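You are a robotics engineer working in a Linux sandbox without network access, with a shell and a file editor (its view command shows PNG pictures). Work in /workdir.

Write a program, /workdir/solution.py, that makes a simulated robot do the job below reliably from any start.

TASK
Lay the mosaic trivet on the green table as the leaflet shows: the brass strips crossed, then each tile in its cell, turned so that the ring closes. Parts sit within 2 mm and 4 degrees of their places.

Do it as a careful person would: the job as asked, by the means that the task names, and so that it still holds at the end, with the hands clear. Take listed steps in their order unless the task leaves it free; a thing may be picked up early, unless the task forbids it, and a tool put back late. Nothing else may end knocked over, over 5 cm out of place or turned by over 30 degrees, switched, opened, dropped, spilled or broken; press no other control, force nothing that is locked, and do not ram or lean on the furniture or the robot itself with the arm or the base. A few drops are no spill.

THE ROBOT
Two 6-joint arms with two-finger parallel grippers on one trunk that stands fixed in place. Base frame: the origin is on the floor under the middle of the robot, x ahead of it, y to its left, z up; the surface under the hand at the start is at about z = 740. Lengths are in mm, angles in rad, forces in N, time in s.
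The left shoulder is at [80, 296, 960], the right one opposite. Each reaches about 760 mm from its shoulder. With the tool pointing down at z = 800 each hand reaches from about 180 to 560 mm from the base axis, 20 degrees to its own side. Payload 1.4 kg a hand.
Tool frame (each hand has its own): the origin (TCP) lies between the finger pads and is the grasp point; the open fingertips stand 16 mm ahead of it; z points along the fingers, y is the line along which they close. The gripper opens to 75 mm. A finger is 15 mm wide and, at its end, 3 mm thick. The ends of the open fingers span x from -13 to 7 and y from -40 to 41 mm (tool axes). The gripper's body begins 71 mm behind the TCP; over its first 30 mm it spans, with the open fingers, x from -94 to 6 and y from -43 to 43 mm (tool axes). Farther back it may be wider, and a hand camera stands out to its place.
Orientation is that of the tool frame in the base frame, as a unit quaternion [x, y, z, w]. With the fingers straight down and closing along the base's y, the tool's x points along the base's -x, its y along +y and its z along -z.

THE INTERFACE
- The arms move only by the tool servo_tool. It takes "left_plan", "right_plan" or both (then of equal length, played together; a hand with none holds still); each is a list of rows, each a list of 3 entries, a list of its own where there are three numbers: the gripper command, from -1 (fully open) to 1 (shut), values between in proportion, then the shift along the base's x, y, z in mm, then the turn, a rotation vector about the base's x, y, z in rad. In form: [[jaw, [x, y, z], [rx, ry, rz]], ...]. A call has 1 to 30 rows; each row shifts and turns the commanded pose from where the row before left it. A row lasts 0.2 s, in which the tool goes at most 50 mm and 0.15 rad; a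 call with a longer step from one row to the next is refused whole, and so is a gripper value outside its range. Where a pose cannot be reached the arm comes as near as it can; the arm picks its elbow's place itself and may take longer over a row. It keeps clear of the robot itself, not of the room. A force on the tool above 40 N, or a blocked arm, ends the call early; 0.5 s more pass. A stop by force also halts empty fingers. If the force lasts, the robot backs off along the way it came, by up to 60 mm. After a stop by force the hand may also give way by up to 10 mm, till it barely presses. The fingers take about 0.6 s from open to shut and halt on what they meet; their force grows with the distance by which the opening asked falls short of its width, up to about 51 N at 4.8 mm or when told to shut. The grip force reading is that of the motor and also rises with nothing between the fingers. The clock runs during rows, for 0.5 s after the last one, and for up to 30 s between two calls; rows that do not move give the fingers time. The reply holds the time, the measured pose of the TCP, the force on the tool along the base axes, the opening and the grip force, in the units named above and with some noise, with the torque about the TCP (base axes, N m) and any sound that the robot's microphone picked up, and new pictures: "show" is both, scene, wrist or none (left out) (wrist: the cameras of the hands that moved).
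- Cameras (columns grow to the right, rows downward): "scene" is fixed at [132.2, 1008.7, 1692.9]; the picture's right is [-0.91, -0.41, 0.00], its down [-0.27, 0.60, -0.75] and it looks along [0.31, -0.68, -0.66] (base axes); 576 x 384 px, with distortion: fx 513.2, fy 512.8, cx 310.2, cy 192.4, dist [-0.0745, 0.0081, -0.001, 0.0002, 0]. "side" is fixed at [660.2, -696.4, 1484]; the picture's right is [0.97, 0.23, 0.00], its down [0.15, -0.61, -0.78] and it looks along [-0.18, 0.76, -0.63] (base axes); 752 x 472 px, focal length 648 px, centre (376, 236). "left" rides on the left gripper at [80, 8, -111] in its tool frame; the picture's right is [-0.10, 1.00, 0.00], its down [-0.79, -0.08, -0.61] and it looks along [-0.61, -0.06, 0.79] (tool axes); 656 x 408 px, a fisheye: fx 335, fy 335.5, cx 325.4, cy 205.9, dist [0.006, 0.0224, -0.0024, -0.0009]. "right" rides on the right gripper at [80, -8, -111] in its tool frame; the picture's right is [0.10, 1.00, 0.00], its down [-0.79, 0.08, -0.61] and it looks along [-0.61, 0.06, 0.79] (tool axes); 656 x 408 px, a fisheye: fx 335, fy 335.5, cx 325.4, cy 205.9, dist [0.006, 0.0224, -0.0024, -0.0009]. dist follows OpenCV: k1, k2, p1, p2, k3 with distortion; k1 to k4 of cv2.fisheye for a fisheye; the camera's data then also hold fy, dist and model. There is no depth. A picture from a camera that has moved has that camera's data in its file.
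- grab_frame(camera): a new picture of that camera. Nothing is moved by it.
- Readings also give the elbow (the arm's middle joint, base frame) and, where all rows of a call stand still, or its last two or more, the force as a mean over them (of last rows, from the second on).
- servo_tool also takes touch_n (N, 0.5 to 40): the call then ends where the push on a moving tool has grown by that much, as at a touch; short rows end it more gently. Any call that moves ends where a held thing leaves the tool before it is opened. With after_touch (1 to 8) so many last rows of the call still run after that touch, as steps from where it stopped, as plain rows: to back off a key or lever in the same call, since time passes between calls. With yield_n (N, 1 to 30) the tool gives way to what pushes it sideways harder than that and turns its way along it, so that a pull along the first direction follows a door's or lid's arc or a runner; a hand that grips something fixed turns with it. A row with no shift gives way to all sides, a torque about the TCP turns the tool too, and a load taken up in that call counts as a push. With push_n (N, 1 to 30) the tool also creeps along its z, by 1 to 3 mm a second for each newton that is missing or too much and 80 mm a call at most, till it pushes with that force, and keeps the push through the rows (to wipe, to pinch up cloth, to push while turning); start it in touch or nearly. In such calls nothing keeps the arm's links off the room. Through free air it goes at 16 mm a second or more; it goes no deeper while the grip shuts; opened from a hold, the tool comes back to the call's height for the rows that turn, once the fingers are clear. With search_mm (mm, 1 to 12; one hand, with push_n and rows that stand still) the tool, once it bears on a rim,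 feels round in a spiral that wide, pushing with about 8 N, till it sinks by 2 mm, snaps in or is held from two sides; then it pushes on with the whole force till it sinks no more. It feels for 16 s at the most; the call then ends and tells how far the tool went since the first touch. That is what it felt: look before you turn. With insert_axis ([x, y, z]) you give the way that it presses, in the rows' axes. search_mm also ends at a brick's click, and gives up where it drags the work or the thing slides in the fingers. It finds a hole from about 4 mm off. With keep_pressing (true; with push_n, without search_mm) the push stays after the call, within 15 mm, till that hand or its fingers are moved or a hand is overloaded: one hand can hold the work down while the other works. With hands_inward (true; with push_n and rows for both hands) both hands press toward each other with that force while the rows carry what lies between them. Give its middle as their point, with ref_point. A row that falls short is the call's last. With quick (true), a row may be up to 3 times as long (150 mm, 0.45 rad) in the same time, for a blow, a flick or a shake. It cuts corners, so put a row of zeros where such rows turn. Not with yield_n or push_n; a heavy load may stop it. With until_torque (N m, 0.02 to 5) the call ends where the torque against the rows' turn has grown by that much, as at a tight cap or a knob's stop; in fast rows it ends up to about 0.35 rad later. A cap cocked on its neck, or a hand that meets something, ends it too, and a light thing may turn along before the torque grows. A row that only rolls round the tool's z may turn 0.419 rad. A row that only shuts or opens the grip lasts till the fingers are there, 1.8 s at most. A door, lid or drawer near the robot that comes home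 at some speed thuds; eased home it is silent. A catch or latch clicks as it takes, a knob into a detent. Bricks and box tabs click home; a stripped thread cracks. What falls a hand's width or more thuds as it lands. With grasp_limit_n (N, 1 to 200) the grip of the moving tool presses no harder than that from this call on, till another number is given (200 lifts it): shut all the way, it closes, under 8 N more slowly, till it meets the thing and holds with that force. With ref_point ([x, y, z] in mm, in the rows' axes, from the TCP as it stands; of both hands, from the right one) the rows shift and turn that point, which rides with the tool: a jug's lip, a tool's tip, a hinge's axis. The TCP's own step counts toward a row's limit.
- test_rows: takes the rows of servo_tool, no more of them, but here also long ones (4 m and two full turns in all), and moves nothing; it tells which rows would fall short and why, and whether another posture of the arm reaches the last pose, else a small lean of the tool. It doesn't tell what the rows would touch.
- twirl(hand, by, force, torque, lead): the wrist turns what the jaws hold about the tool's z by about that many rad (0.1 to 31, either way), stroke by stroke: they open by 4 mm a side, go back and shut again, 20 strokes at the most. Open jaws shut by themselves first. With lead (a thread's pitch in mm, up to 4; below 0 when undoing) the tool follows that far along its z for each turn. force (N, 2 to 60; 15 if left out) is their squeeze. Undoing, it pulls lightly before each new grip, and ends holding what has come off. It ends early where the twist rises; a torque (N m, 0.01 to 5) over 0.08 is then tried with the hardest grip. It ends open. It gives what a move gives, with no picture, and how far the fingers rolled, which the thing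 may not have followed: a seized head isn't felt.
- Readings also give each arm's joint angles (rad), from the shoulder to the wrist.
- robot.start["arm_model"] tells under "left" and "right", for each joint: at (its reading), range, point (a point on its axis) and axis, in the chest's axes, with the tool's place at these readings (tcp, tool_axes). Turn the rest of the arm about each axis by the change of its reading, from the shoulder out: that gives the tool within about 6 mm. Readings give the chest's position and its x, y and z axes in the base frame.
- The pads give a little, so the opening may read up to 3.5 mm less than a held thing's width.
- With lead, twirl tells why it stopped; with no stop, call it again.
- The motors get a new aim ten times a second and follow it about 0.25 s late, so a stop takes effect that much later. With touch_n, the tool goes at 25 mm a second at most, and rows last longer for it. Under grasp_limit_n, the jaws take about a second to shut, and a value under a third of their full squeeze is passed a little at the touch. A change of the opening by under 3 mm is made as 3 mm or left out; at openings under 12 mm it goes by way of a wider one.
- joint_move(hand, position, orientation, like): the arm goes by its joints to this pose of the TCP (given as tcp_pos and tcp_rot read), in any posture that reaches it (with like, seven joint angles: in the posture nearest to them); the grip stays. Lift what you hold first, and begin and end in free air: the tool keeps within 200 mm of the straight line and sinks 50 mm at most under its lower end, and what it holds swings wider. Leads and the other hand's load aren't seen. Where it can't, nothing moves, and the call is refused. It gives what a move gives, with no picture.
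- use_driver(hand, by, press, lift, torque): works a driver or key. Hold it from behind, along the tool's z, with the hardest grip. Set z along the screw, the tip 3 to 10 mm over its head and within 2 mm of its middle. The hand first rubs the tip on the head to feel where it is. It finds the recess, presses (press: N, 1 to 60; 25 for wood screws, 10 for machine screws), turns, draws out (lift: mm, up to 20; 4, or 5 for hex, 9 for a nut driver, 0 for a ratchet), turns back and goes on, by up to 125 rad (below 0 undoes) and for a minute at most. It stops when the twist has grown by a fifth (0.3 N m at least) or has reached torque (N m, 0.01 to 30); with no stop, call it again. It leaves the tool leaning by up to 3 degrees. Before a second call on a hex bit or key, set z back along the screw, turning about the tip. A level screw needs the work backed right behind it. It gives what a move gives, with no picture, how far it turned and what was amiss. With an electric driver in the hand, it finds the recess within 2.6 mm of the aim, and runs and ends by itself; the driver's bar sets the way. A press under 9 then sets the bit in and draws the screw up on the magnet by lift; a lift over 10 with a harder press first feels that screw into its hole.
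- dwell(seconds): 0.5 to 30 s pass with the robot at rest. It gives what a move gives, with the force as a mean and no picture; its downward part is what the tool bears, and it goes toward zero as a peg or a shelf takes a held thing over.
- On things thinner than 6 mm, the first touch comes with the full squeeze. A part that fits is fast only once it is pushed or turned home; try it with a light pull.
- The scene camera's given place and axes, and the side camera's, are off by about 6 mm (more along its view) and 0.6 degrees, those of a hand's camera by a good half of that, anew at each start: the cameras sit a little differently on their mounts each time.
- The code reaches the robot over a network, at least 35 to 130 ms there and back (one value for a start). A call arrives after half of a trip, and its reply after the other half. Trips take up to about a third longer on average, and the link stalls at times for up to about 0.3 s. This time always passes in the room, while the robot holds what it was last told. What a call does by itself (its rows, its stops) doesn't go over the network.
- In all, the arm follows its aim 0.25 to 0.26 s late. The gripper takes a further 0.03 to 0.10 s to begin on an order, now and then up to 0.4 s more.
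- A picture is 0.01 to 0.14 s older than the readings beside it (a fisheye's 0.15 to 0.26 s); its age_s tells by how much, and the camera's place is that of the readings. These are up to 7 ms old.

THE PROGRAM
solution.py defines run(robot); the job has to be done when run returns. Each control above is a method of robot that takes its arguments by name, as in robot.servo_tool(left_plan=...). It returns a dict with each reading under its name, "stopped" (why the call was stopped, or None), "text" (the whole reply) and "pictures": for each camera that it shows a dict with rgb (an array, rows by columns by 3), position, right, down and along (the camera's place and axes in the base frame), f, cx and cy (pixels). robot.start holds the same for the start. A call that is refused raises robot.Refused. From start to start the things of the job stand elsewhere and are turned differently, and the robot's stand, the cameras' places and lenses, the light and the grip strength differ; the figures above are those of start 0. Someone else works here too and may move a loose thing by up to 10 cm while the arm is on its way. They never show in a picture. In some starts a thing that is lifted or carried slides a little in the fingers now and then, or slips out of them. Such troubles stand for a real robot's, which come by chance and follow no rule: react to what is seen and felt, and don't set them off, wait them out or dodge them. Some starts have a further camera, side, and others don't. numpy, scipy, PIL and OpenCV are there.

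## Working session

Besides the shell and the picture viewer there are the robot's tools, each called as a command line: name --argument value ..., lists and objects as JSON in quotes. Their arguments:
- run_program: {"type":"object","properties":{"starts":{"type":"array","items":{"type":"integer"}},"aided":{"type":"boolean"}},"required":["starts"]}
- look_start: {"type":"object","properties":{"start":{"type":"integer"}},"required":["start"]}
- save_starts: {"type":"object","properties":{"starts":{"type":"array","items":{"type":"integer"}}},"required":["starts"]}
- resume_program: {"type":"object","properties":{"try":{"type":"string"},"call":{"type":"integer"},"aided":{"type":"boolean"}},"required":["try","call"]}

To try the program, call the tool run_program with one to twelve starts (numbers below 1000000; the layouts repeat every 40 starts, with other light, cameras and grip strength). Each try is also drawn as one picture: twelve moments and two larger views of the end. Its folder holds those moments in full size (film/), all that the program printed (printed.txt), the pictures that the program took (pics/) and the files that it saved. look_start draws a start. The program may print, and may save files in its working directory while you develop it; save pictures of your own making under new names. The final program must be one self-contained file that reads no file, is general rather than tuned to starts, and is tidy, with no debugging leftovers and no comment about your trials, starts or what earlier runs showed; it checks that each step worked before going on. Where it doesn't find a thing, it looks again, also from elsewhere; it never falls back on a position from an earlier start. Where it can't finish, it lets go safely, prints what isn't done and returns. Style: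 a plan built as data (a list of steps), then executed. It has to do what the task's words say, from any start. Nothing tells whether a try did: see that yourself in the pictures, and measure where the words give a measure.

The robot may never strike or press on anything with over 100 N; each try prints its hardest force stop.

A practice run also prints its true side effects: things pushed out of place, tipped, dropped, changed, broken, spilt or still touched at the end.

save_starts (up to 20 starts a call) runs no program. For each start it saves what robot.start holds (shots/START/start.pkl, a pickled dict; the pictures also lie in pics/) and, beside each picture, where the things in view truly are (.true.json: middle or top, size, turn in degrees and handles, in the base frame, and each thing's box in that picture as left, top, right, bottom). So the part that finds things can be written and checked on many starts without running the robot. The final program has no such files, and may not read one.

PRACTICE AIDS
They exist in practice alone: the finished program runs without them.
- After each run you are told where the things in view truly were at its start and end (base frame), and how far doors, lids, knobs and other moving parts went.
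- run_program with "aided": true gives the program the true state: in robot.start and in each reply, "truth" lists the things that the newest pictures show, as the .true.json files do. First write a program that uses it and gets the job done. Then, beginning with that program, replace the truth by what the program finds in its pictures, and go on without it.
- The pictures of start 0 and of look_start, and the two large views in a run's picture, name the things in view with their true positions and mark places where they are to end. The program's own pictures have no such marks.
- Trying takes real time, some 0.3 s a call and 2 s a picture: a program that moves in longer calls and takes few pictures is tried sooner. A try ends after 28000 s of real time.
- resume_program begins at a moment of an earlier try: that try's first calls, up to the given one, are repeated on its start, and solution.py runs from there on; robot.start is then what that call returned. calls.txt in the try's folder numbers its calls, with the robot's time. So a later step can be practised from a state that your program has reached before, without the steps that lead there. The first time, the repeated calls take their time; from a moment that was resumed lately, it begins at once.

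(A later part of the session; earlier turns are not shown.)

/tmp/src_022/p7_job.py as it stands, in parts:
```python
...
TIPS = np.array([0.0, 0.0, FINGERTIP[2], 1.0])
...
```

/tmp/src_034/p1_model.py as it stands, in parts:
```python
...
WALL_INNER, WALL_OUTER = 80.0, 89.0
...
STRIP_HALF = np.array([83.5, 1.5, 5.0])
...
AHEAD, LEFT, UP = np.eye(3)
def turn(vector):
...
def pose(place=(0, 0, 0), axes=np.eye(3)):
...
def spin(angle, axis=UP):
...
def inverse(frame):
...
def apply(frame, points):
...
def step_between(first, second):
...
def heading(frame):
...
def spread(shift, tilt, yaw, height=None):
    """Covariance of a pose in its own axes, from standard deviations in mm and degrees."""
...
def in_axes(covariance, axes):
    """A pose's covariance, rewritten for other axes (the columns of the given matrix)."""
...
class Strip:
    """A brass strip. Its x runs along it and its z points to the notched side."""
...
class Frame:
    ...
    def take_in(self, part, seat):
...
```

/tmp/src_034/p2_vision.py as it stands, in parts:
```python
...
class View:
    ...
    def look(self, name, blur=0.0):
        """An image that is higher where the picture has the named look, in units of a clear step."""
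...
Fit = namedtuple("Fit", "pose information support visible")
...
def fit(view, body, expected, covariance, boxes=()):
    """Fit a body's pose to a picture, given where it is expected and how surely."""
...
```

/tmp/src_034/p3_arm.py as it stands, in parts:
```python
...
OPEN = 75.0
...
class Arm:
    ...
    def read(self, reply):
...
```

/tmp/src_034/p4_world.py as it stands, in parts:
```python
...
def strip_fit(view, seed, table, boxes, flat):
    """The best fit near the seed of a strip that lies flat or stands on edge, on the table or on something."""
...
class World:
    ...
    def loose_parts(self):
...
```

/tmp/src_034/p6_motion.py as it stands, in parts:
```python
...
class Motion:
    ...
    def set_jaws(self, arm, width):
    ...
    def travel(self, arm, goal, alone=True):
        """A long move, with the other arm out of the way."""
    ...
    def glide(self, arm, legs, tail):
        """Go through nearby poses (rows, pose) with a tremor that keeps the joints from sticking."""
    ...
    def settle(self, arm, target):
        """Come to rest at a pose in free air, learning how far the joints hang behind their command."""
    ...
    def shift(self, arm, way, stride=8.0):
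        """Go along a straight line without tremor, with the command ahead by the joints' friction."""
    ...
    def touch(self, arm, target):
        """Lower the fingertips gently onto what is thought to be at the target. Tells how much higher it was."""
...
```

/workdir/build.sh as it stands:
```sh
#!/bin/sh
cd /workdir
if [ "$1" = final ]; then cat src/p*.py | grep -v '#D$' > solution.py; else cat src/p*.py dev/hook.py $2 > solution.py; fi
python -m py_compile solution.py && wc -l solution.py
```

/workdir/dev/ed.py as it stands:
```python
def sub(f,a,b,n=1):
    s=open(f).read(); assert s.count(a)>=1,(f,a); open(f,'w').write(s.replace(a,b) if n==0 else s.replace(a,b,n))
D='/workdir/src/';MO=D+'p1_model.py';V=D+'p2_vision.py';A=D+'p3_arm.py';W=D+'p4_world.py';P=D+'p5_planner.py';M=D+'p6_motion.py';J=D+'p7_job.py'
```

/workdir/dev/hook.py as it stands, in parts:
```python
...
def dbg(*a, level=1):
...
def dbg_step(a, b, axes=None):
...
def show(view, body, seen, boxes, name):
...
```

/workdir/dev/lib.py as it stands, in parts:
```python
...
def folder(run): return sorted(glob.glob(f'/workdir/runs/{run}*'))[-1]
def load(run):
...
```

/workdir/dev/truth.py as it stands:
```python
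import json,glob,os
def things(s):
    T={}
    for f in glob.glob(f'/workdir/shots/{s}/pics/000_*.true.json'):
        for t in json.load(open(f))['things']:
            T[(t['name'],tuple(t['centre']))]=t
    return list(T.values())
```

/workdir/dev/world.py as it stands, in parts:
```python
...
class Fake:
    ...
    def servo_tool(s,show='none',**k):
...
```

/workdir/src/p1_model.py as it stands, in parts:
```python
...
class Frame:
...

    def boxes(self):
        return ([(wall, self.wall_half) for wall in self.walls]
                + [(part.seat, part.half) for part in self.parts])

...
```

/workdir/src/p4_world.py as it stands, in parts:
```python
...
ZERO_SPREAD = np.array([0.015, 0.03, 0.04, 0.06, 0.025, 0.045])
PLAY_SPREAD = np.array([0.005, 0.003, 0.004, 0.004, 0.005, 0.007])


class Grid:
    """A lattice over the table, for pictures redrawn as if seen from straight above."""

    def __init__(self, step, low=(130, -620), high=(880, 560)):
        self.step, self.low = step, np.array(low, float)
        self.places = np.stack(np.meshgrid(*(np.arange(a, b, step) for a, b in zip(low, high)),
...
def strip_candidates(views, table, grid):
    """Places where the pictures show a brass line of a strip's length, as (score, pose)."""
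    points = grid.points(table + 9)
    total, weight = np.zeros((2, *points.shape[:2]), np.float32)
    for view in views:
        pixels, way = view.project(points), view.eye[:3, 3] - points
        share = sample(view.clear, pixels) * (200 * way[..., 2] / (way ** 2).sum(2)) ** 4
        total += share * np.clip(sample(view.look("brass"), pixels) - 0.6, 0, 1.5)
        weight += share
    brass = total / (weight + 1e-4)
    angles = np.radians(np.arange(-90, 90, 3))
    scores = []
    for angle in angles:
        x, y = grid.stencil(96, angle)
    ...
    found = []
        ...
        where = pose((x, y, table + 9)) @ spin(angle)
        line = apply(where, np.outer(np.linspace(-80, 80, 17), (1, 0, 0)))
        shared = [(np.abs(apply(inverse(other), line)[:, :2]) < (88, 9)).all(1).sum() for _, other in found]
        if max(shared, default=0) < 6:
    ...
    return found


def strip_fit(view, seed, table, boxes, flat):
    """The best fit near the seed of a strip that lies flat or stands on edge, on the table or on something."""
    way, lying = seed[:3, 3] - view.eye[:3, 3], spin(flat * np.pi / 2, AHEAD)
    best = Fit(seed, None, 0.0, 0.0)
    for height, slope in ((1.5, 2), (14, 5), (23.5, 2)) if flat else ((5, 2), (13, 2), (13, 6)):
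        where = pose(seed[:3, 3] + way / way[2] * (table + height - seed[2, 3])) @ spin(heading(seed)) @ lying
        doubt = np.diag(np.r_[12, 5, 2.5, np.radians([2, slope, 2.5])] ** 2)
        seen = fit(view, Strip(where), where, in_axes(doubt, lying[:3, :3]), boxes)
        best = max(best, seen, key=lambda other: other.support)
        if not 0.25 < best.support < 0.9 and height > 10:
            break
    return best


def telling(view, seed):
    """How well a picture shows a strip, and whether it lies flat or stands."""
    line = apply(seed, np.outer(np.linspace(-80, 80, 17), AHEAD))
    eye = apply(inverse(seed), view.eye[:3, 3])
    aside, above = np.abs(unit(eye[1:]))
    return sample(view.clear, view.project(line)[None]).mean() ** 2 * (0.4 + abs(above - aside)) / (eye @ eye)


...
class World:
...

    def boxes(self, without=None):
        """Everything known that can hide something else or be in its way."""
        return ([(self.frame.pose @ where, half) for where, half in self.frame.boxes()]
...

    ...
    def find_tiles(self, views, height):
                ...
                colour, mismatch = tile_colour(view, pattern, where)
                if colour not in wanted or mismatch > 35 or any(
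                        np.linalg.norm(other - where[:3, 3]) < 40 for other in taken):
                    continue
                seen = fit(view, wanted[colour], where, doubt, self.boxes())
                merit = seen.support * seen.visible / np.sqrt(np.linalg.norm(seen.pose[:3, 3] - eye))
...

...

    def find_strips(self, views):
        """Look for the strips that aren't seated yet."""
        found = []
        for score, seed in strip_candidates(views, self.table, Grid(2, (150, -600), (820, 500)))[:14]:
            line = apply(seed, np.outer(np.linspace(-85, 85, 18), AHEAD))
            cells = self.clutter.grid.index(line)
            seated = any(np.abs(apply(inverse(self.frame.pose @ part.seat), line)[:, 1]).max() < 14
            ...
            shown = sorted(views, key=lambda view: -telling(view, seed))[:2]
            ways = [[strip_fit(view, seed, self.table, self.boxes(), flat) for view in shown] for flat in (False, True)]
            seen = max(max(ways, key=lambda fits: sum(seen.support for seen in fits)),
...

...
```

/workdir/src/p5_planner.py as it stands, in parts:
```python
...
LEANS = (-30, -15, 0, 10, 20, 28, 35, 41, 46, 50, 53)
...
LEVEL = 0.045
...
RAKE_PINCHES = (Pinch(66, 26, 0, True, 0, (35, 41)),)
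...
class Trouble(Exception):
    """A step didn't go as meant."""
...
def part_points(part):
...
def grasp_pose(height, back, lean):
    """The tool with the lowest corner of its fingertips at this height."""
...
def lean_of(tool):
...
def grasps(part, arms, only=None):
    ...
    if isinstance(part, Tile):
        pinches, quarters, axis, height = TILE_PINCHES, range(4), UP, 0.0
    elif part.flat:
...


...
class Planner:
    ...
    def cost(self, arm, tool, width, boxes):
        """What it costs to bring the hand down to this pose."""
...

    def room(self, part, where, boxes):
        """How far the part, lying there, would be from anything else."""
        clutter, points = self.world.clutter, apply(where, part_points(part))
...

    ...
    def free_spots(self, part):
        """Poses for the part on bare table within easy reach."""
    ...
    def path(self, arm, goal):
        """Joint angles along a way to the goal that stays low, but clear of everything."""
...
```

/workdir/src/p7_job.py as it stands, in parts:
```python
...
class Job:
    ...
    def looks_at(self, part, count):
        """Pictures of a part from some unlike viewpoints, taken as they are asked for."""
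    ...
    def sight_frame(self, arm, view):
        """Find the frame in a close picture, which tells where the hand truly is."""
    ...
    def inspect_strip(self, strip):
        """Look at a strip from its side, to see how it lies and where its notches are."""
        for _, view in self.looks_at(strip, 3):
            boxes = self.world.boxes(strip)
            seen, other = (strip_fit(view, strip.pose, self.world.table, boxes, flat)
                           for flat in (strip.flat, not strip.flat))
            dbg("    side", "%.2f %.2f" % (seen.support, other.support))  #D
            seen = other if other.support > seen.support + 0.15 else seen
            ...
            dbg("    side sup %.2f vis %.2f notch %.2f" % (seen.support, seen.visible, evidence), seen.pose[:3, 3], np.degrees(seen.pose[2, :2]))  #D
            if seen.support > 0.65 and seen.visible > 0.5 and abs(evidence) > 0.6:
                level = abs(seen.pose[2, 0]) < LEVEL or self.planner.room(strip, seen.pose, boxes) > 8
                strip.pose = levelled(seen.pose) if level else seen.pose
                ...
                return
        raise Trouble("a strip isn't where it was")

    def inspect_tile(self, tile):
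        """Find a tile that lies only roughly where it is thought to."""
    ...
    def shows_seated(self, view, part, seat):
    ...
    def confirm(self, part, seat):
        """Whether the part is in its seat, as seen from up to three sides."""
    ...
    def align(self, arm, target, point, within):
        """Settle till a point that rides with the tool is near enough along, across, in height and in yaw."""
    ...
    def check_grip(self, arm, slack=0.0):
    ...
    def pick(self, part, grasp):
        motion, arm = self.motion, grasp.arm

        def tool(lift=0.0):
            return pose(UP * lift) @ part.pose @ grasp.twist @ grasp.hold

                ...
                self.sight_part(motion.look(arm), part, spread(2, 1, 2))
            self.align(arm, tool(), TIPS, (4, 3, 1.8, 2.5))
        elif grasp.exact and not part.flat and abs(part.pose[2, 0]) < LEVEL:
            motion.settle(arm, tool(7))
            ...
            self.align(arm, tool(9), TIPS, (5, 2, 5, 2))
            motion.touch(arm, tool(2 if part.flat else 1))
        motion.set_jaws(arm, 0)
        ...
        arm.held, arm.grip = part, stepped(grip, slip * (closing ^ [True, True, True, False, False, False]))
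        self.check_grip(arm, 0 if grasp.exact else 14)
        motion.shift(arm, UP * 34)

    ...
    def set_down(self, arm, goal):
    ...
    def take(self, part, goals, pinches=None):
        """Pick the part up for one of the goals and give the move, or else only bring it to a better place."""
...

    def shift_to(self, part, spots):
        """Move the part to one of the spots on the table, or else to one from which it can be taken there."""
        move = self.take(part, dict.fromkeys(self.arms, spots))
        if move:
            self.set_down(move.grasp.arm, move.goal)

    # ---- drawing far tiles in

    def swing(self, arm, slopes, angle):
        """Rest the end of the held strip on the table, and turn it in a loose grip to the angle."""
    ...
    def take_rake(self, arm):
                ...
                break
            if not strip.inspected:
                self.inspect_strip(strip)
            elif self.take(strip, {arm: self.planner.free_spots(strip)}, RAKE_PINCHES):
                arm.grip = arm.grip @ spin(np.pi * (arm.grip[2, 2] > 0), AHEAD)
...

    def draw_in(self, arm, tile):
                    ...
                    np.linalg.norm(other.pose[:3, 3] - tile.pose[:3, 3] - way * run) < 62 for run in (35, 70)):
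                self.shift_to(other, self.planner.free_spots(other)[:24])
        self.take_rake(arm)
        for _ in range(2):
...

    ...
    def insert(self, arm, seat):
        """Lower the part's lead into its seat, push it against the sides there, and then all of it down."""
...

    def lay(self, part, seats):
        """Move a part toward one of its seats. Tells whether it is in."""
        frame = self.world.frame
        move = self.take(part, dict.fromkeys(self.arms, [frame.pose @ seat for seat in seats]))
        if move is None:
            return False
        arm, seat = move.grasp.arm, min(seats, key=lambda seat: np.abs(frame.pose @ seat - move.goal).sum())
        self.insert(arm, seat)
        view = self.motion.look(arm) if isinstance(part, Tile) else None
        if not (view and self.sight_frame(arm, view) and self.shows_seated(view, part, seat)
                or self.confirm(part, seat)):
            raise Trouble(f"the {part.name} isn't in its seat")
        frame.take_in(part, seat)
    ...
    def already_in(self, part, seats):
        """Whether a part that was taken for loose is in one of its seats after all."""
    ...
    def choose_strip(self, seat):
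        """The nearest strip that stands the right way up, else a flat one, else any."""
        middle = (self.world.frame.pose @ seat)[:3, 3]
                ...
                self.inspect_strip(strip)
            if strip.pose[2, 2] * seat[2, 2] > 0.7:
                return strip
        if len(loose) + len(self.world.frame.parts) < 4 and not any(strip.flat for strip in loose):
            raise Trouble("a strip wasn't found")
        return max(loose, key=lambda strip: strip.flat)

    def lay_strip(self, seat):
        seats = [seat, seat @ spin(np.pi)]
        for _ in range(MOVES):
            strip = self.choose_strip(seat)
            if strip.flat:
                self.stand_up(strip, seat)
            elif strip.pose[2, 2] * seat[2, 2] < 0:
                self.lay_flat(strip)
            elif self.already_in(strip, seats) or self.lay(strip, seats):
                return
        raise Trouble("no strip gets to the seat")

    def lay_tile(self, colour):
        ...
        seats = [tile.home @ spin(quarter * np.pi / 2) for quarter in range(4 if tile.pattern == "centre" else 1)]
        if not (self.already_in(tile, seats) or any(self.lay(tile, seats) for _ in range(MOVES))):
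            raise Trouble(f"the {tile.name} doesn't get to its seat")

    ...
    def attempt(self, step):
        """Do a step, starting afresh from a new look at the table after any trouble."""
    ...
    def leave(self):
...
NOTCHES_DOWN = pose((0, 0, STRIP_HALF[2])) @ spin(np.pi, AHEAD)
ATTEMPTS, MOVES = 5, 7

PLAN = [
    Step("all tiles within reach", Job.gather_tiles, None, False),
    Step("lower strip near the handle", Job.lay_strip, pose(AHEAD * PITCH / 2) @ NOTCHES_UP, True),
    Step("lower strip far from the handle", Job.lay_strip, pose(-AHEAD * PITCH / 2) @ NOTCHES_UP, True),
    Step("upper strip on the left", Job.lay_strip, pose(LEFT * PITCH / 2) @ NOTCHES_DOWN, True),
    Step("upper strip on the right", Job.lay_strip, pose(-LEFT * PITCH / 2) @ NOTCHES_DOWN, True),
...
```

resume_program --try "034_start16" --call 239 --aided true

```text
start 16: the program ran to its end; ended at 649 s after 9 calls; force stops 0; side effects: none; picture: runs/036_start16/film.png
truly, at the start (base frame, mm): 
truly, at the end (base frame, mm): brass strip middle [507.0, -40.0, 757.0], turned 90.0 degrees; brass strip middle [453.0, -40.0, 757.0], turned 90.0 degrees; brass strip middle [480.0, -13.0, 757.0], turned 0.0 degrees; brass strip middle [480.0, -67.0, 757.0], turned 0.0 degrees; blue mosaic tile middle [593.0, -246.0, 746.0], turned 127.0 degrees; orange mosaic tile middle [535.0, -36.0, 764.0], turned -91.0 degrees; green mosaic tile middle [465.0, 98.0, 746.0], turned 98.0 degrees; red mosaic tile middle [480.0, 15.0, 758.0], turned -90.0 degrees; black mosaic tile middle [480.0, -40.0, 758.0], turned 180.0 degrees; teal mosaic tile middle [480.0, -95.0, 758.0], turned -90.0 degrees; yellow mosaic tile middle [646.0, -86.0, 746.0], turned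 -173.0 degrees; purple mosaic tile middle [425.0, -40.0, 758.0], turned -90.0 degrees; brown mosaic tile middle [685.0, 230.0, 746.0], turned -157.0 degrees; trivet frame middle [504.0, -40.0, 751.0], turned -90.0 degrees; amber carafe middle [420.0, -430.0, 774.0], turned -90.0 degrees; strip holder middle [417.0, -260.0, 747.0], turned -76.0 degrees
home 641.4 [512.5 -49.3 784.2] 49.0 orange mosaic tile [534.0, -39.0, 766.0] -89.0 2 [758.0, 774.0]
call0 [513.4 -48.5 785.2] 49.0 orange mosaic tile [534.0, -39.0, 766.0] -89.0 2 [758.0, 774.0]
call1 [512.9 -45.1 784.5] 52.9 orange mosaic tile [534.0, -34.0, 764.0] -92.0 13 [752.0, 776.0]
lift [514.3 -46.5 786.9] 52.9 orange mosaic tile [535.0, -36.0, 764.0] -91.0 13 [752.0, 776.0]
lift [515.1 -46.2 788.3] 52.9 orange mosaic tile [535.0, -36.0, 764.0] -91.0 13 [752.0, 776.0]
lift [515.2 -46.3 792. ] 52.9 orange mosaic tile [535.0, -36.0, 764.0] -91.0 13 [752.0, 776.0]
lift [515.5 -45.2 797. ] 52.9 orange mosaic tile [535.0, -36.0, 764.0] -91.0 13 [752.0, 776.0]
lift [514.9 -46.5 805.6] 52.9 orange mosaic tile [535.0, -36.0, 764.0] -91.0 13 [752.0, 776.0]
lift [515.9 -46.3 814.2] 52.9 orange mosaic tile [535.0, -36.0, 764.0] -91.0 13 [752.0, 776.0]
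```

```bash
cd /workdir; ls runs/035_start0/pics | head -30 | tr '\n' ' '; python - <<'E'
import cv2,glob,json,numpy as np
rows=[]
for r in ('035_start0','036_start16'):
    fs=sorted(f for f in glob.glob(f'runs/{r}/pics/*left.png'))[-9:]
    ims=[cv2.resize(cv2.imread(f)[::-1,::-1][130:340,200:460],None,fx=2.4,fy=2.4,interpolation=cv2.INTER_CUBIC) for f in (fs[0],fs[2])]
    rows.append(cv2.hconcat(ims))
cv2.imwrite('view/a.png',cv2.vconcat(rows))
import sys; sys.path.insert(0,'dev'); import truth
print([t for t in truth.things(0) if 'red' in t['name'] or 'frame' in t['name']])
E
```

```text
269_left.json 269_left.png 270_left.json 270_left.png 272_left.json 272_left.png 273_left.json 273_left.png 274_left.json 274_left.png 275_left.json 275_left.png 276_left.json 276_left.png 277_left.json 277_left.png 278_left.json 278_left.png [{'name': 'red mosaic tile', 'centre': [663.0, -105.0, 746.0], 'size': [50.0, 50.0, 13.0], 'yaw': -116.0, 'tilt': 0, 'foot_top_z': [740.0, 753.0]}, {'name': 'trivet frame', 'centre': [555.0, 110.0, 751.0], 'size': [178.0, 227.0, 22.0], 'yaw': -90.0, 'tilt': 0, 'foot_top_z': [740.0, 762.0], 'box': [165, 185, 320, 309]}]
```

View /workdir/view/a.png

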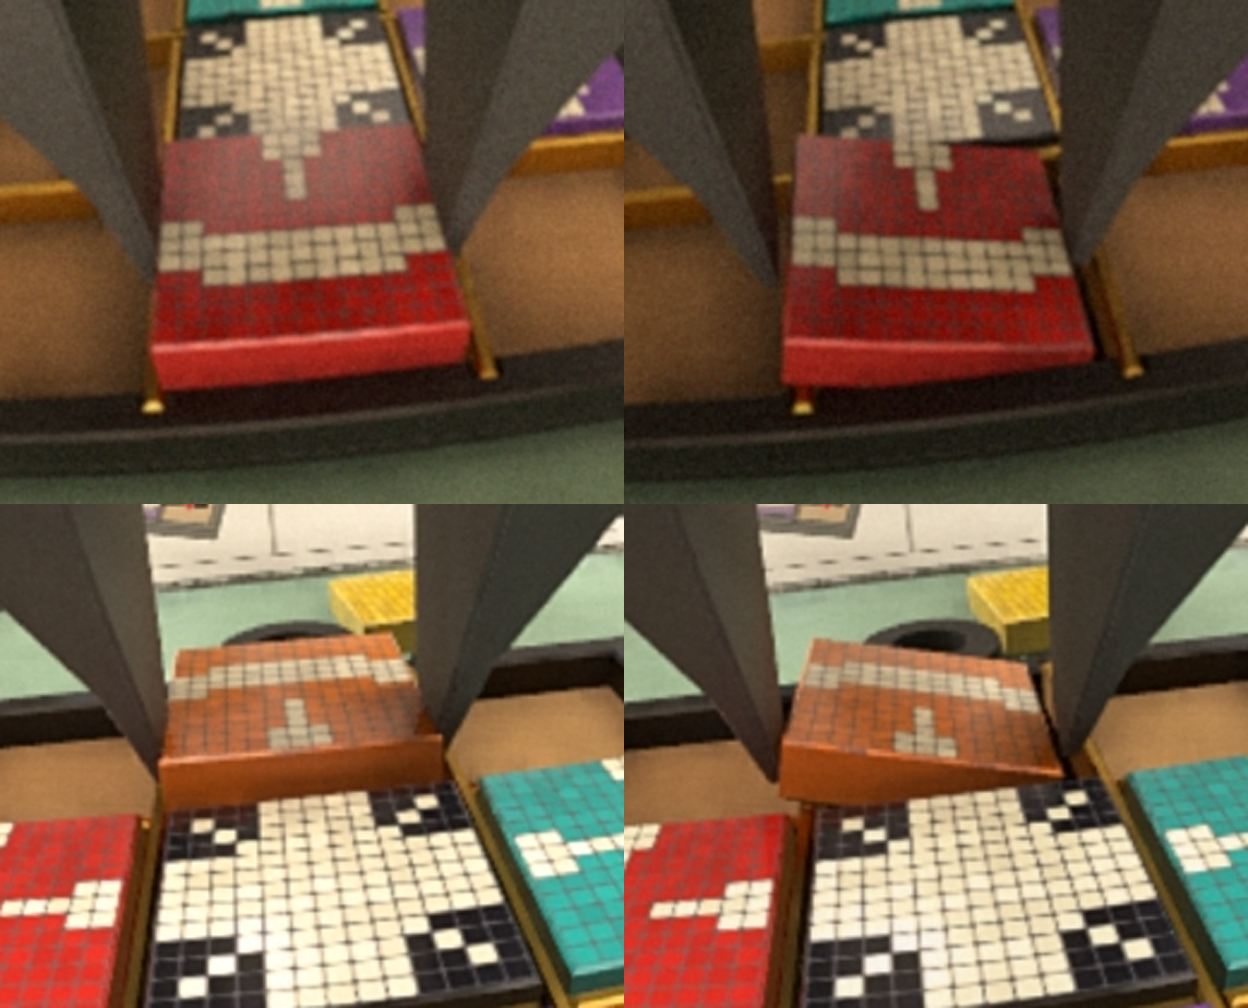

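```bash
cd /workdir/dev; cat > t50.py <<'E'
from lib import *
import re
num=lambda s:[np.array(g.split(),float) for g in re.findall(r'\[([^\[\]]*)\]',s)]
R=[]
for d in sorted(sum((glob.glob('../runs/%s_*'%p) for p in sys.argv[1:]),[])):
    if not os.path.exists(d+'/trace.txt'): continue
    T=[l for l in open(d+'/trace.txt').read().split('\n') if 'glide' not in l and 'frame sup' not in l]
    L=pickle.load(open(d+'/log.pkl','rb'))
    for i,(a,b,c) in enumerate(zip(T,T[1:],T[2:])):
        if 'went lead' in a and 'went lead' in b and ('SEAT' in c or 'seat' in c):
            w=num(b); n=int(b.split()[0])
            if np.count_nonzero(w[3])<2: continue
            h=[x for x in L[n][1] if 'plan' in x][0][:-5]
            P=lambda k:np.array(L[k][2][h+'_tcp_pos']); F=lambda k:np.array(L[k][2][h+'_wrist_force'])
            Rm=Rotation.from_quat(L[n][2][h+'_tcp_rot']).as_matrix()
            ax=np.argmax(abs(Rm[:2,1])); s=-w[3][ax]; o=1-ax
            bad=any('TROUBLE' in x for x in T[i+2:i+7])
            R.append((d[8:],n,h[0],bad,[w[1][2],w[1][ax]*s,w[1][o]*-w[3][o],num(a)[0][ax]*s,(P(n+1)-P(n))[ax]*s,(P(n+2)-P(n+1))[ax]*s,(P(n+2)-P(n+1))[2],F(n)[2],F(n)[ax]*s,w[2][o]*(1 if o==0 else -1)*-s]))
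A=np.array([r[4] for r in R]); bad=np.array([r[3] for r in R])
print(len(A),'z, off closing, off other, catch off, relax, jump, jump z, Fz, Fclosing, tilt')
print('good pct'); print(np.percentile(A[~bad],[5,25,50,75,95],axis=0))
for r in R:
    if r[3] or r[4][5]>2: print(r[:4],np.array(r[4]).round(1))
E
python t50.py 025 026 027 029 030 033 034
```

```text
178 z, off closing, off other, catch off, relax, jump, jump z, Fz, Fclosing, tilt
good pct
[[ 2.2  -2.44 -0.84  0.62 -0.54 -1.9  -0.24 -0.64 -1.04 -0.9 ]
 [ 3.4  -1.8  -0.2   1.5   0.   -1.2   0.1   0.2  -0.4  -0.6 ]
 [ 4.3  -1.    0.6   2.    0.3  -0.5   0.3   1.1   0.2  -0.4 ]
 [ 5.2  -0.2   1.1   2.5   0.6   0.1   0.6   2.1   0.8  -0.2 ]
 [ 6.34  0.5   2.3   4.    1.    1.1   1.3   3.44  1.9   0.  ]]
('029_start15', 454, 'r', True) [ 1.8 -0.2 -0.1  2.8  0.  -0.2  0.2  0.9 -0.5 -0.6]
('030_start10', 331, 'l', True) [ 6.3  0.5  1.7  2.8  1.   1.8  0.9  1.5 -0.3 -0.3]
('034_start0', 226, 'l', True) [ 5.9  1.5 -1.1  6.2  0.   2.5  0.5  1.3 -0.9 -1.1]
('034_start0', 419, 'l', True) [ 5.4 -0.1  2.1  2.9  0.6  2.7  0.3  3.7  1.4 -0.6]
('034_start16', 239, 'l', True) [ 5.7 -0.2  1.5  2.6  1.1  2.2  0.5  1.3  0.2 -0.9]
```

```bash
cd /workdir/dev; cat > t51.py <<'E'
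from lib import *
import re
num=lambda s:[np.array(g.split(),float) for g in re.findall(r'\[([^\[\]]*)\]',s)]
R=[]
for d in sorted(sum((glob.glob('../runs/%s_*'%p) for p in sys.argv[1:]),[])):
    if not os.path.exists(d+'/fitargs.pkl'): continue
    T=[l for l in open(d+'/trace.txt').read().split('\n') if 'glide' not in l and 'frame sup' not in l]
    FA=[f for f in pickle.load(open(d+'/fitargs.pkl','rb')) if f['by'][0]=='sight_held' and f['kind'][0]=='tile']
    for i,(a,b,c) in enumerate(zip(T,T[1:],T[2:])):
        if 'went lead' in a and 'went lead' in b:
            w=num(b); n=int(b.split()[0])
            if np.count_nonzero(w[3])<2: continue
            f=[f for f in FA if f['origin'][0]<n][-1]
            tool=f['eye']@inverse(f['origin'][2]); tips=np.array([(x,y,16) for x in (6.3,-5.3) for y in (-25,25)])
            depth=lambda p:6.5-apply(inverse(p)@tool,tips)[:,2].min()
            j=max(k for k in range(i) if 'width' in T[k]); al=num(T[j-1])[0][2]
            bad=any('TROUBLE' in x for x in T[i+2:i+7])
            R.append((d[8:],n,f['origin'][1][0],f['kind'][1],bad,[w[1][2],depth(f['best'][0]),depth(f['expected']),al,lean_of(tool)]))
A=np.array([r[5] for r in R]); bad=np.array([r[4] for r in R])
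print(len(A),'z, depth seen, depth expected, align z, lean')
print(np.percentile(A[~bad],[5,25,50,75,95],axis=0)); print(np.corrcoef(A.T)[:2])
for r in R:
    if r[4] or r[5][0]>7: print(r[:5],np.array(r[5]).round(1))
for k in sorted({(r[0],r[2]) for r in R}):
    B=np.array([r[5] for r in R if (r[0],r[2])==k]); print(k,len(B),B.mean(0).round(1),(B[:,0]-B[:,1]).round(0))
E
python t51.py 030 033 034
```

```text
149 z, depth seen, depth expected, align z, lean
[[ 2.12  4.45  4.47 -1.68 12.58]
 [ 3.4   5.71  5.49 -0.93 15.1 ]
 [ 4.6   6.97  6.61 -0.2  24.85]
 [ 5.3   8.05  7.35  0.75 32.18]
 [ 6.78  9.83  8.21  1.7  38.72]]
[[ 1.    0.81  0.74 -0.67  0.08]
 [ 0.81  1.    0.71 -0.63  0.13]]
('030_start10', 331, 'l', 'orange', True) [ 6.3  9.   8.8 -0.7 38.1]
('030_start8', 692, 'r', 'yellow', False) [ 7.2  9.   6.7 -0.6 38.6]
('033_start13', 392, 'r', 'yellow', False) [ 7.3  9.9  7.4 -1.  14.2]
('033_start13', 399, 'r', 'yellow', False) [ 7.9 10.5  9.9 -1.  10.2]
('033_start13', 406, 'r', 'yellow', False) [ 7.6 10.6 10.5 -1.  10.5]
('033_start13', 414, 'r', 'yellow', True) [ 7.9 10.6 10.6 -1.  10.7]
('033_start8', 192, 'l', 'teal', False) [ 8.5  7.2  8.3 -1.9 31.9]
('034_start0', 226, 'l', 'red', True) [ 5.9  7.8  7.3 -1.1 14.4]
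('034_start0', 419, 'l', 'orange', True) [ 5.4  8.9  8.9 -2.6 31.3]
('034_start0', 562, 'l', 'yellow', False) [ 7.7 10.1  8.2 -1.7 31.9]
('034_start0', 569, 'l', 'yellow', False) [ 7.4 10.  10.1 -1.7 30.2]
('034_start16', 239, 'l', 'orange', True) [ 5.7  8.1  8.  -1.7 32.1]
('030_start10', 'l') 4 [ 4.6  7.1  7.  -0.  30. ] [-3. -2. -3. -3.]
('030_start10', 'r') 6 [ 4.3  6.3  6.3  0.6 19.8] [-2. -2. -1. -2. -2. -2.]
('030_start11', 'l') 3 [ 4.8  7.7  7.  -0.8 31.5] [-3. -4. -2.]
('030_start11', 'r') 6 [ 4.1  6.3  5.7  0.2 30.9] [-2. -2. -2. -2. -3. -3.]
('030_start12', 'l') 8 [ 3.9  6.1  5.8  0.5 24.8] [-2. -2. -2. -2. -2. -3. -2. -3.]
('030_start12', 'r') 1 [ 5.5  8.8  7.4 -1.  25.2] [-3.]
('030_start5', 'l') 7 [ 3.7  6.3  6.2  0.2 26.8] [-2. -2. -3. -2. -3. -3. -3.]
('030_start5', 'r') 2 [ 4.2  4.8  5.3  1.  35.5] [ 1. -2.]
('030_start8', 'l') 1 [ 4.1  5.9  5.5  1.  32.1] [-2.]
('030_start8', 'r') 4 [ 5.6  7.8  7.2 -0.2 30.2] [-3. -2. -2. -2.]
('030_start9', 'l') 7 [ 5.1  7.9  6.9 -0.4 25.1] [-2. -3. -2. -3. -3. -4. -3.]
('030_start9', 'r') 2 [ 5.   7.8  6.9 -0.4 19.5] [-2. -3.]
('033_start1', 'l') 6 [ 3.8  6.2  5.8  0.5 17.5] [-0. -3. -4. -2. -3. -3.]
('033_start1', 'r') 3 [ 5.5  9.3  7.3 -1.1 25.9] [-3. -6. -3.]
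('033_start13', 'l') 3 [ 4.7  7.2  6.6 -0.2 31.4] [-3. -3. -2.]
('033_start13', 'r') 10 [ 6.2  8.5  8.1 -0.9 17. ] [-2. -2. -2. -2. -3. -3. -3. -3. -3. -2.]
('033_start2', 'l') 2 [ 5.2  6.   7.2 -0.  32.5] [-2.  0.]
('033_start2', 'r') 7 [ 3.7  6.9  5.7  0.3 23.1] [-2. -2. -2. -8. -3. -4. -2.]
('033_start3', 'l') 9 [ 3.5  5.8  5.3  1.  23.2] [-2. -2. -2. -1. -3. -2. -2. -3. -4.]
('033_start8', 'l') 7 [ 4.9  6.9  7.5 -1.1 28. ] [-2. -3.  1. -2. -2. -3. -3.]
('033_start8', 'r') 3 [ 5.   8.1  6.7 -0.5 36. ] [-2. -4. -3.]
('034_start0', 'l') 10 [ 5.7  8.2  7.8 -1.3 26.6] [-3. -2. -2. -2. -4. -4. -3. -2. -3. -2.]
('034_start0', 'r') 1 [ 3.8  6.2  6.4  0.1 44.7] [-2.]
('034_start16', 'l') 3 [ 4.3  6.5  6.2  0.3 34. ] [-2. -2. -2.]
('034_start16', 'r') 7 [ 3.3  6.3  5.7  0.8 22. ] [-2. -3. -3. -4. -4. -4. -2.]
('034_start17', 'l') 6 [ 5.   7.4  7.5 -1.1 20.9] [-3. -3. -2. -2. -3. -2.]
('034_start17', 'r') 3 [ 5.   7.2  6.4 -0.8 29.4] [-2. -3. -2.]
('034_start7', 'r') 9 [ 4.4  6.7  6.1  0.2 22.2] [-2. -2. -3. -3. -2. -2. -2. -2. -3.]
('034_start9', 'l') 8 [ 3.7  6.9  6.2 -0.  26.6] [-3. -3. -2. -3. -2. -7. -3. -3.]
('034_start9', 'r') 1 [ 5.   7.5  6.7 -0.3 14.7] [-2.]
```

```bash
cd /workdir; export PYTHONPATH=dev:$PYTHONPATH; python - <<'E'
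from ed import *
# --- model
sub(MO,'''    def boxes(self):
        return ([(wall, self.wall_half) for wall in self.walls]''','''    def lies_under(self, points, margin):
        """Whether any of the points is over the frame, taken as so much larger."""
        return np.abs(apply(inverse(self.pose), points))[..., :2].max(-1).min() < WALL_OUTER + margin

    def boxes(self):
        return ([(wall, self.wall_half) for wall in self.walls]''')
# --- world
sub(W,'''def strip_fit(view, seed, table, boxes, flat):
    """The best fit near the seed of a strip that lies flat or stands on edge, on the table or on something."""
    way, lying = seed[:3, 3] - view.eye[:3, 3], spin(flat * np.pi / 2, AHEAD)
    best = Fit(seed, None, 0.0, 0.0)
    for height, slope in ((1.5, 2), (14, 5), (23.5, 2)) if flat else ((5, 2), (13, 2), (13, 6)):
        where = pose(seed[:3, 3] + way / way[2] * (table + height - seed[2, 3])) @ spin(heading(seed)) @ lying
        doubt = np.diag(np.r_[12, 5, 2.5, np.radians([2, slope, 2.5])] ** 2)
        seen = fit(view, Strip(where), where, in_axes(doubt, lying[:3, :3]), boxes)
        best = max(best, seen, key=lambda other: other.support)
        if not 0.25 < best.support < 0.9 and height > 10:
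            break
    return best


def telling(view, seed):
    """How well a picture shows a strip, and whether it lies flat or stands."""
    line = apply(seed, np.outer(np.linspace(-80, 80, 17), AHEAD))
    eye = apply(inverse(seed), view.eye[:3, 3])
''','''def telling(view, seed):
    """How well a picture shows a strip, and whether it lies flat or stands."""
    line, eye = apply(seed, STRIP_LINE), apply(inverse(seed), view.eye[:3, 3])
''')
sub(W,'''        line = apply(where, np.outer(np.linspace(-80, 80, 17), (1, 0, 0)))
''','''        line = apply(where, STRIP_LINE)
''')
sub(W,'''PLAY_SPREAD = np.array([0.005, 0.003, 0.004, 0.004, 0.005, 0.007])
''','''PLAY_SPREAD = np.array([0.005, 0.003, 0.004, 0.004, 0.005, 0.007])
STRIP_LINE = np.outer(np.linspace(-80, 80, 17), AHEAD)

# Ways in which a strip may rest: how high its underside is over the table, and how much it may slope (degrees).
STANDING_RESTS = ((0, 2), (8, 2), (8, 6))
FLAT_RESTS = ((0, 2), (12.5, 5), (22, 2))
RESTS_ON_FRAME = ((22, 1.5), (17, 4), (12, 7))
''')
sub(W,'''    def boxes(self, without=None):
        """Everything known''','''    def astray(self, part):
        """Whether a loose part lies on the frame."""
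        return self.frame.lies_under(apply(part.pose, part_points(part)), -4)

    def boxes(self, without=None):
        """Everything known''')
sub(W,'''                if colour not in wanted or mismatch > 35 or any(
                        np.linalg.norm(other - where[:3, 3]) < 40 for other in taken):
                    continue
''','''                if (colour not in wanted or mismatch > 35 or not height and self.frame.lies_under(where[:3, 3], 15)
                        or any(np.linalg.norm(other - where[:3, 3]) < 40 for other in taken)):
                    continue
''')
sub(W,'''    def find_strips(self, views):
''','''    def fit_strip(self, view, seed, flat, boxes):
        """The best fit near the seed of a strip that lies flat or stands on edge, on the table or on something."""
        way, lying = seed[:3, 3] - view.eye[:3, 3], spin(flat * np.pi / 2, AHEAD)

        def resting(height):
            middle = self.table + height + STRIP_HALF[1 if flat else 2]
            return pose(seed[:3, 3] + way / way[2] * (middle - seed[2, 3])) @ spin(heading(seed)) @ lying

        on_frame = self.frame.lies_under(apply(resting(0), STRIP_LINE), -12)
        best = Fit(seed, None, 0.0, 0.0)
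        for index, (height, slope) in enumerate(RESTS_ON_FRAME if on_frame else FLAT_RESTS if flat else STANDING_RESTS):
            doubt = np.diag(np.r_[12, 5, 2.5, np.radians([2, slope, 2.5])] ** 2)
            seen = fit(view, Strip(seed), resting(height), in_axes(doubt, lying[:3, :3]), boxes)
            best = max(best, seen, key=lambda other: other.support)
            if index and not 0.25 < best.support < 0.9:
                break
        return best

    def find_strips(self, views):
''')
sub(W,'''            line = apply(seed, np.outer(np.linspace(-85, 85, 18), AHEAD))
''','''            line = apply(seed, STRIP_LINE)
''')
sub(W,'''[[strip_fit(view, seed, self.table, self.boxes(), flat) for view in shown]''','''[[self.fit_strip(view, seed, flat, self.boxes()) for view in shown]''')
# --- planner
sub(P,'''TILE_PINCHES, range(4), UP, 0.0''','''TILE_PINCHES, range(4), UP, 1.2''')
sub(P,'''    def room(self, part, where, boxes):
''','''    def straddling(self, tile, where, across):
        """An arm and a pose whose open fingers stand just above a tile there, one on each side along this way."""
        side = pose(where[:3, 3]) @ spin(np.arctan2(-across[0], across[1]))
        boxes = self.world.boxes(tile)
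        poses = [(arm, side @ spin(about) @ grasp_pose(tile.half[2] + 3, 0, lean))
                 for arm, about, lean in product(self.world.arms.values(), (0, np.pi), LEANS)]
        costs = [self.cost(arm, tool, OPEN, boxes) + (lean_of(tool) / 30) ** 2 for arm, tool in poses]
        return poses[np.argmin(costs)] if min(costs) < np.inf else None

    def room(self, part, where, boxes):
''')
# --- job
sub(J,'''        """Look at a strip from its side, to see how it lies and where its notches are."""
        for _, view in self.looks_at(strip, 3):
            boxes = self.world.boxes(strip)
            seen, other = (strip_fit(view, strip.pose, self.world.table, boxes, flat)
                           for flat in (strip.flat, not strip.flat))
''','''        """Look at a strip from its side, to see how it lies and, if they show, where its notches are."""
        there = False
        for _, view in self.looks_at(strip, 3):
            boxes = self.world.boxes(strip)
            seen, other = (self.world.fit_strip(view, strip.pose, flat, boxes) for flat in (strip.flat, not strip.flat))
''')
sub(J,'''            if seen.support > 0.65 and seen.visible > 0.5 and abs(evidence) > 0.6:
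                level''','''            shown = seen.support > 0.65 and seen.visible > 0.5
            there |= shown
            if shown and abs(evidence) > 0.6:
                level''')
sub(J,'''                return
        raise Trouble("a strip isn't where it was")
''','''                return
        if not there:
            raise Trouble("a strip isn't where it was")
''')
sub(J,'''        motion, arm = self.motion, grasp.arm

        def tool(lift=0.0):''','''        motion, arm, astray = self.motion, grasp.arm, self.world.astray(part)

        def tool(lift=0.0):''')
sub(J,'''            self.align(arm, tool(), TIPS, (4, 3, 1.8, 2.5))
        elif grasp.exact and not part.flat and abs(part.pose[2, 0]) < LEVEL:''','''            self.align(arm, tool(), TIPS, (4, 3, 9 if astray else 1.7, 2.5))
        elif grasp.exact and not (part.flat or astray) and abs(part.pose[2, 0]) < LEVEL:''')
sub(J,'''            motion.touch(arm, tool(2 if part.flat else 1))''','''            motion.touch(arm, tool(5 if astray else 2 if part.flat else 1))''')
sub(J,'''        self.check_grip(arm, 0 if grasp.exact else 14)''','''        self.check_grip(arm, 0 if grasp.exact and not astray else 14)''')
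sub(J,'''            if not strip.inspected:
                self.inspect_strip(strip)
            elif self.take(strip, {arm: self.planner.free_spots(strip)}, RAKE_PINCHES):''','''            if not strip.inspected:
                self.inspect_strip(strip)
            if not strip.flat and self.take(strip, {arm: self.planner.free_spots(strip)}, RAKE_PINCHES):''')
sub(J,'''    def shift_to(self, part, spots):
        """Move the part to one of the spots on the table, or else to one from which it can be taken there."""
        move = self.take(part, dict.fromkeys(self.arms, spots))
        if move:
            self.set_down(move.grasp.arm, move.goal)
''','''    def shift_to(self, part, spots):
        """Move the part to one of the spots on the table, or else to one from which it can be taken there."""
        move = self.take(part, dict.fromkeys(self.arms, spots))
        if move:
            self.set_down(move.grasp.arm, move.goal)

    def move_aside(self, part):
        self.shift_to(part, self.planner.free_spots(part)[:24])
''')
sub(J,'''                self.shift_to(other, self.planner.free_spots(other)[:24])
''','''                self.move_aside(other)
''')
sub(J,'''    def lay(self, part, seats):
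''','''    def raised_side(self, tile, seat):
        """The direction of the side on which a tile leans on the rim of its cell, if it does."""
        where, boxes = self.world.frame.pose @ seat, self.world.boxes(tile)
        sides = [(where @ spin(quarter * np.pi / 2))[:3, 0] for quarter in range(4)]
        leaning = [pose(where[:3, 3] + 3 * side + 5.5 * UP, turn(0.21 * np.cross(side, UP)) @ where[:3, :3])
                   for side in sides]
        for arm, view in self.looks_at(tile, 2):
            if self.sight_frame(arm, view):
                seen = max((fit(view, tile, guess, spread(2, 2.5, 2, 1.5), boxes) for guess in leaning),
                           key=lambda other: other.support)
                show(view, tile, seen, boxes, "raised")  #D
                dbg("    raised sup %.2f vis %.2f" % (seen.support, seen.visible), dbg_step(where, seen.pose, self.world.frame.pose))  #D
                if seen.support > 0.55 and seen.pose[2, 2] < np.cos(0.1):
                    return min(sides, key=lambda side: side @ seen.pose[:3, 2])
        return None

    def ease_in(self, tile, seat):
        """Push a tile that leans on the rim of its cell off it, and press it down. Tells whether it lay so."""
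        side = self.raised_side(tile, seat)
        found = side is not None and self.planner.straddling(tile, self.world.frame.pose @ seat, side)
        if not found:
            return False
        motion, (arm, middle) = self.motion, found

        def tool(aside, lift):
            return pose(side * aside + UP * lift) @ middle

        motion.set_jaws(arm, OPEN)
        motion.travel(arm, tool(0, 35))
        motion.settle(arm, tool(0, 18))
        self.sight_frame(arm, motion.look(arm))
        self.align(arm, tool(0, 0), TIPS, (5, 2.5, 2, 3))
        motion.glide(arm, [(8, tool(-18, 0)), (3, tool(-8, 0)), (4, tool(0, 16))], 3)
        motion.look(arm)  #D
        motion.set_jaws(arm, 34)
        motion.glide(arm, [(8, tool(0, -9))], 4)
        motion.shift(arm, UP * 30)
        return True

    def secure(self, part, seat):
        """Whether a part at its seat is in it, if need be after some help."""
        part.pose = self.world.frame.pose @ seat
        for helps in range(3):
            if self.confirm(part, seat):
                return True
            if helps == 2 or not (isinstance(part, Tile) and self.ease_in(part, seat)):
                return False

    def lay(self, part, seats):
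''')
sub(J,'''                or self.confirm(part, seat)):
            raise''','''                or self.secure(part, seat)):
            raise''')
sub(J,'''        frame = self.world.frame
        for seat in seats:
            off = step_between(frame.pose @ seat, part.pose)
            if np.linalg.norm(off[:3]) < 10 and np.linalg.norm(off[3:]) < 0.15 and self.confirm(part, seat):
                frame.take_in(part, seat)
                return True
        return False
''','''        frame, seen = self.world.frame, part.pose
        for seat in seats:
            off = inverse(frame.pose @ seat) @ seen
            if np.linalg.norm(off[:2, 3]) < 12 and abs(heading(off)) < 0.15 and self.secure(part, seat):
                frame.take_in(part, seat)
                return True
        part.pose = seen
        return False

    def clear_frame(self, spared=None):
        """Take whatever lies astray on the frame off to bare table."""
        for part in self.world.loose_parts():
            if part is not spared and self.world.astray(part):
                self.move_aside(part)
''')
sub(J,'''            if strip.pose[2, 2] * seat[2, 2] > 0.7:
                return strip
        if len(loose) + len(self.world.frame.parts) < 4 and not any(strip.flat for strip in loose):
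            raise Trouble("a strip wasn't found")
        return max(loose, key=lambda strip: strip.flat)
''','''            if strip.inspected and strip.pose[2, 2] * seat[2, 2] > 0.7:
                return strip
        if len(loose) + len(self.world.frame.parts) < 4 and not any(strip.flat for strip in loose):
            raise Trouble("a strip wasn't found")
        return max(loose, key=lambda strip: (not strip.inspected, strip.flat))
''')
sub(J,'''"""The nearest strip that stands the right way up, else a flat one, else any."""''','''"""The nearest strip that stands the right way up, else one that may, else a flat one, else any."""''')
sub(J,'''        seats = [seat, seat @ spin(np.pi)]
        for _ in range(MOVES):
            strip = self.choose_strip(seat)
            if strip.flat:
''','''        seats = [seat, seat @ spin(np.pi)]
        if any(self.already_in(strip, seats) for strip in self.world.strips if strip not in self.world.frame.parts):
            return
        self.clear_frame()
        for _ in range(MOVES):
            strip = self.choose_strip(seat)
            if not strip.inspected:
                self.move_aside(strip)
            elif strip.flat:
''')
sub(J,'''            elif self.already_in(strip, seats) or self.lay(strip, seats):''','''            elif self.lay(strip, seats):''')
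sub(J,'''        if not (self.already_in(tile, seats) or any(self.lay(tile, seats) for _ in range(MOVES))):
            raise''','''        if self.already_in(tile, seats):
            return
        self.clear_frame(tile)
        if not any(self.lay(tile, seats) for _ in range(MOVES)):
            raise''')
sub(J,'''ATTEMPTS, MOVES = 5, 7''','''ATTEMPTS, MOVES = 8, 7''')
E
grep -n "strip_fit" src/*.py dev/*.py | cut -c1-80; sed -n '/def confirm/,/return False/p' src/p7_job.py; cat dev/ex21.py | head -50; cat dev/bench.py
```

```text
dev/t3.py:2:def strip_fits(view,seed,table,boxes):
dev/t3.py:19:        print('  %.2f %4d %4d d%3d'%(sc,*P[:2,3],d),' | '.join('v%-
    def confirm(self, part, seat):
        """Whether the part is in its seat, as seen from up to three sides."""
        seen, part.pose = part.pose, self.world.frame.pose @ seat
        if any(self.sight_frame(arm, view) and self.shows_seated(view, part, seat)
               for arm, view in self.looks_at(part, 3)):
            return True
        part.pose = seen
        return False
def _run(robot):
    job = Job(robot)
    job.free_hands(); job.survey(); job.sure = True
    tile = job.world.tiles["brown"]
    for x, y, yaw in ((188, 0, 20), (190, -150, 45), (195, 100, 0), (192, -300, 15), (205, -60, 35)):
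        for spots in ([pose((x, y, job.world.table + 6.5)) @ spin(np.radians(yaw + 90 * k)) for k in range(4)], None):
            try:
                job.shift_to(tile, spots or job.planner.free_spots(tile)[:12])
                if spots:
                    job.free_hands(); job.survey()
                dbg("at", tile.pose[:3, 3].round() if tile.pose is not None else None, (x, y), level=0)
            except Trouble as trouble:
                dbg("TROUBLE", trouble, level=0)
                job.free_hands(); job.survey()
    job.leave()
from lib import *
def cases(run,kind,by=None):
    log=load(run)
    for a in pickle.load(open(folder(run)+'/fitargs.pkl','rb')):
        if a['kind'][0]!=kind or (by and not any(b in a['by'] for b in by)): continue
        n,h,m,w=a['origin']
        if n is None: continue
        v=View(log[n][2]['pictures'][h],a['eye']);v.mask_hand(m,w)
        if kind=='strip': body=Strip(a['expected'])
        elif kind=='tile': body=Tile(a['kind'][1])
        else:
            body=Frame()
            for c,s in a['kind'][1]:
                p=Tile(c) if c else Strip(s);p.seat=s;body.parts.append(p)
        yield n,v,body,a
```

```bash
cd /workdir; export PYTHONPATH=dev:$PYTHONPATH; python - <<'E'
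from ed import *
sub(J,'''        seen, part.pose = part.pose, self.world.frame.pose @ seat
        if any(self.sight_frame(arm, view) and self.shows_seated(view, part, seat)
               for arm, view in self.looks_at(part, 3)):
            return True
        part.pose = seen
        return False
''','''        part.pose = self.world.frame.pose @ seat
        return any(self.sight_frame(arm, view) and self.shows_seated(view, part, seat)
                   for arm, view in self.looks_at(part, 3))
''')
sub(J,'''        part.pose = self.world.frame.pose @ seat
        for helps in range(3):
            if self.confirm(part, seat):
                return True
            if helps == 2 or not (isinstance(part, Tile) and self.ease_in(part, seat)):
                return False
''','''        helps = 2 if isinstance(part, Tile) else 0
        while not self.confirm(part, seat):
            if not (helps and self.ease_in(part, seat)):
                return False
            helps -= 1
        return True
''')
E
cat > dev/mkres.py <<'E'
# mkres.py run call nreplay 'seated parts' 'first step name' nsteps  -> dev/exr.py
from lib import *
run,n,k,done,count=sys.argv[1],int(sys.argv[2]),int(sys.argv[3]),int(sys.argv[4]),int(sys.argv[5])
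L=pickle.load(open(folder(run)+'/log.pkl','rb'))
def plain(x):
    if isinstance(x,dict): return {a:plain(b) for a,b in x.items()}
    return np.asarray(x).tolist()
base={key:plain(L[0][2][key]) for key in ('arm_model','chest position','chest axes')}
open('/workdir/dev/exr.py','w').write('''
_BASE=%r
_CALLS=%r
def _run(robot):
    for c in _CALLS: robot.servo_tool(**c)
    still=[[-1,[0,0,0],[0,0,0]]]
    r=robot.servo_tool(left_plan=[[-1,[0,0,20],[0,0,0]]]*2+still*3,right_plan=[[-1,[0,0,20],[0,0,0]]]*2+still*3,show="wrist")
    robot.start={**r,**_BASE}
    job=Job(robot)
    for arm in job.arms: arm.adrift=True
    for step in PLAN[1:%d]:
        if isinstance(step.subject,str): job.world.frame.take_in(job.world.tiles[step.subject],job.world.tiles[step.subject].home)
        else: job.world.frame.take_in(Strip(None),step.subject)
    for step in PLAN[%d:%d]:
        dbg("STEP",step.name); job.attempt(step)
    job.leave()
'''%(base,[L[i][1] for i in range(n+1,n+1+k)],done+1,done+1,done+1+count))
E
cd dev; python mkres.py 034_start0 226 3 7 1; cd ..; ./build.sh dev dev/exr.py
```

```text
2293 solution.py
```

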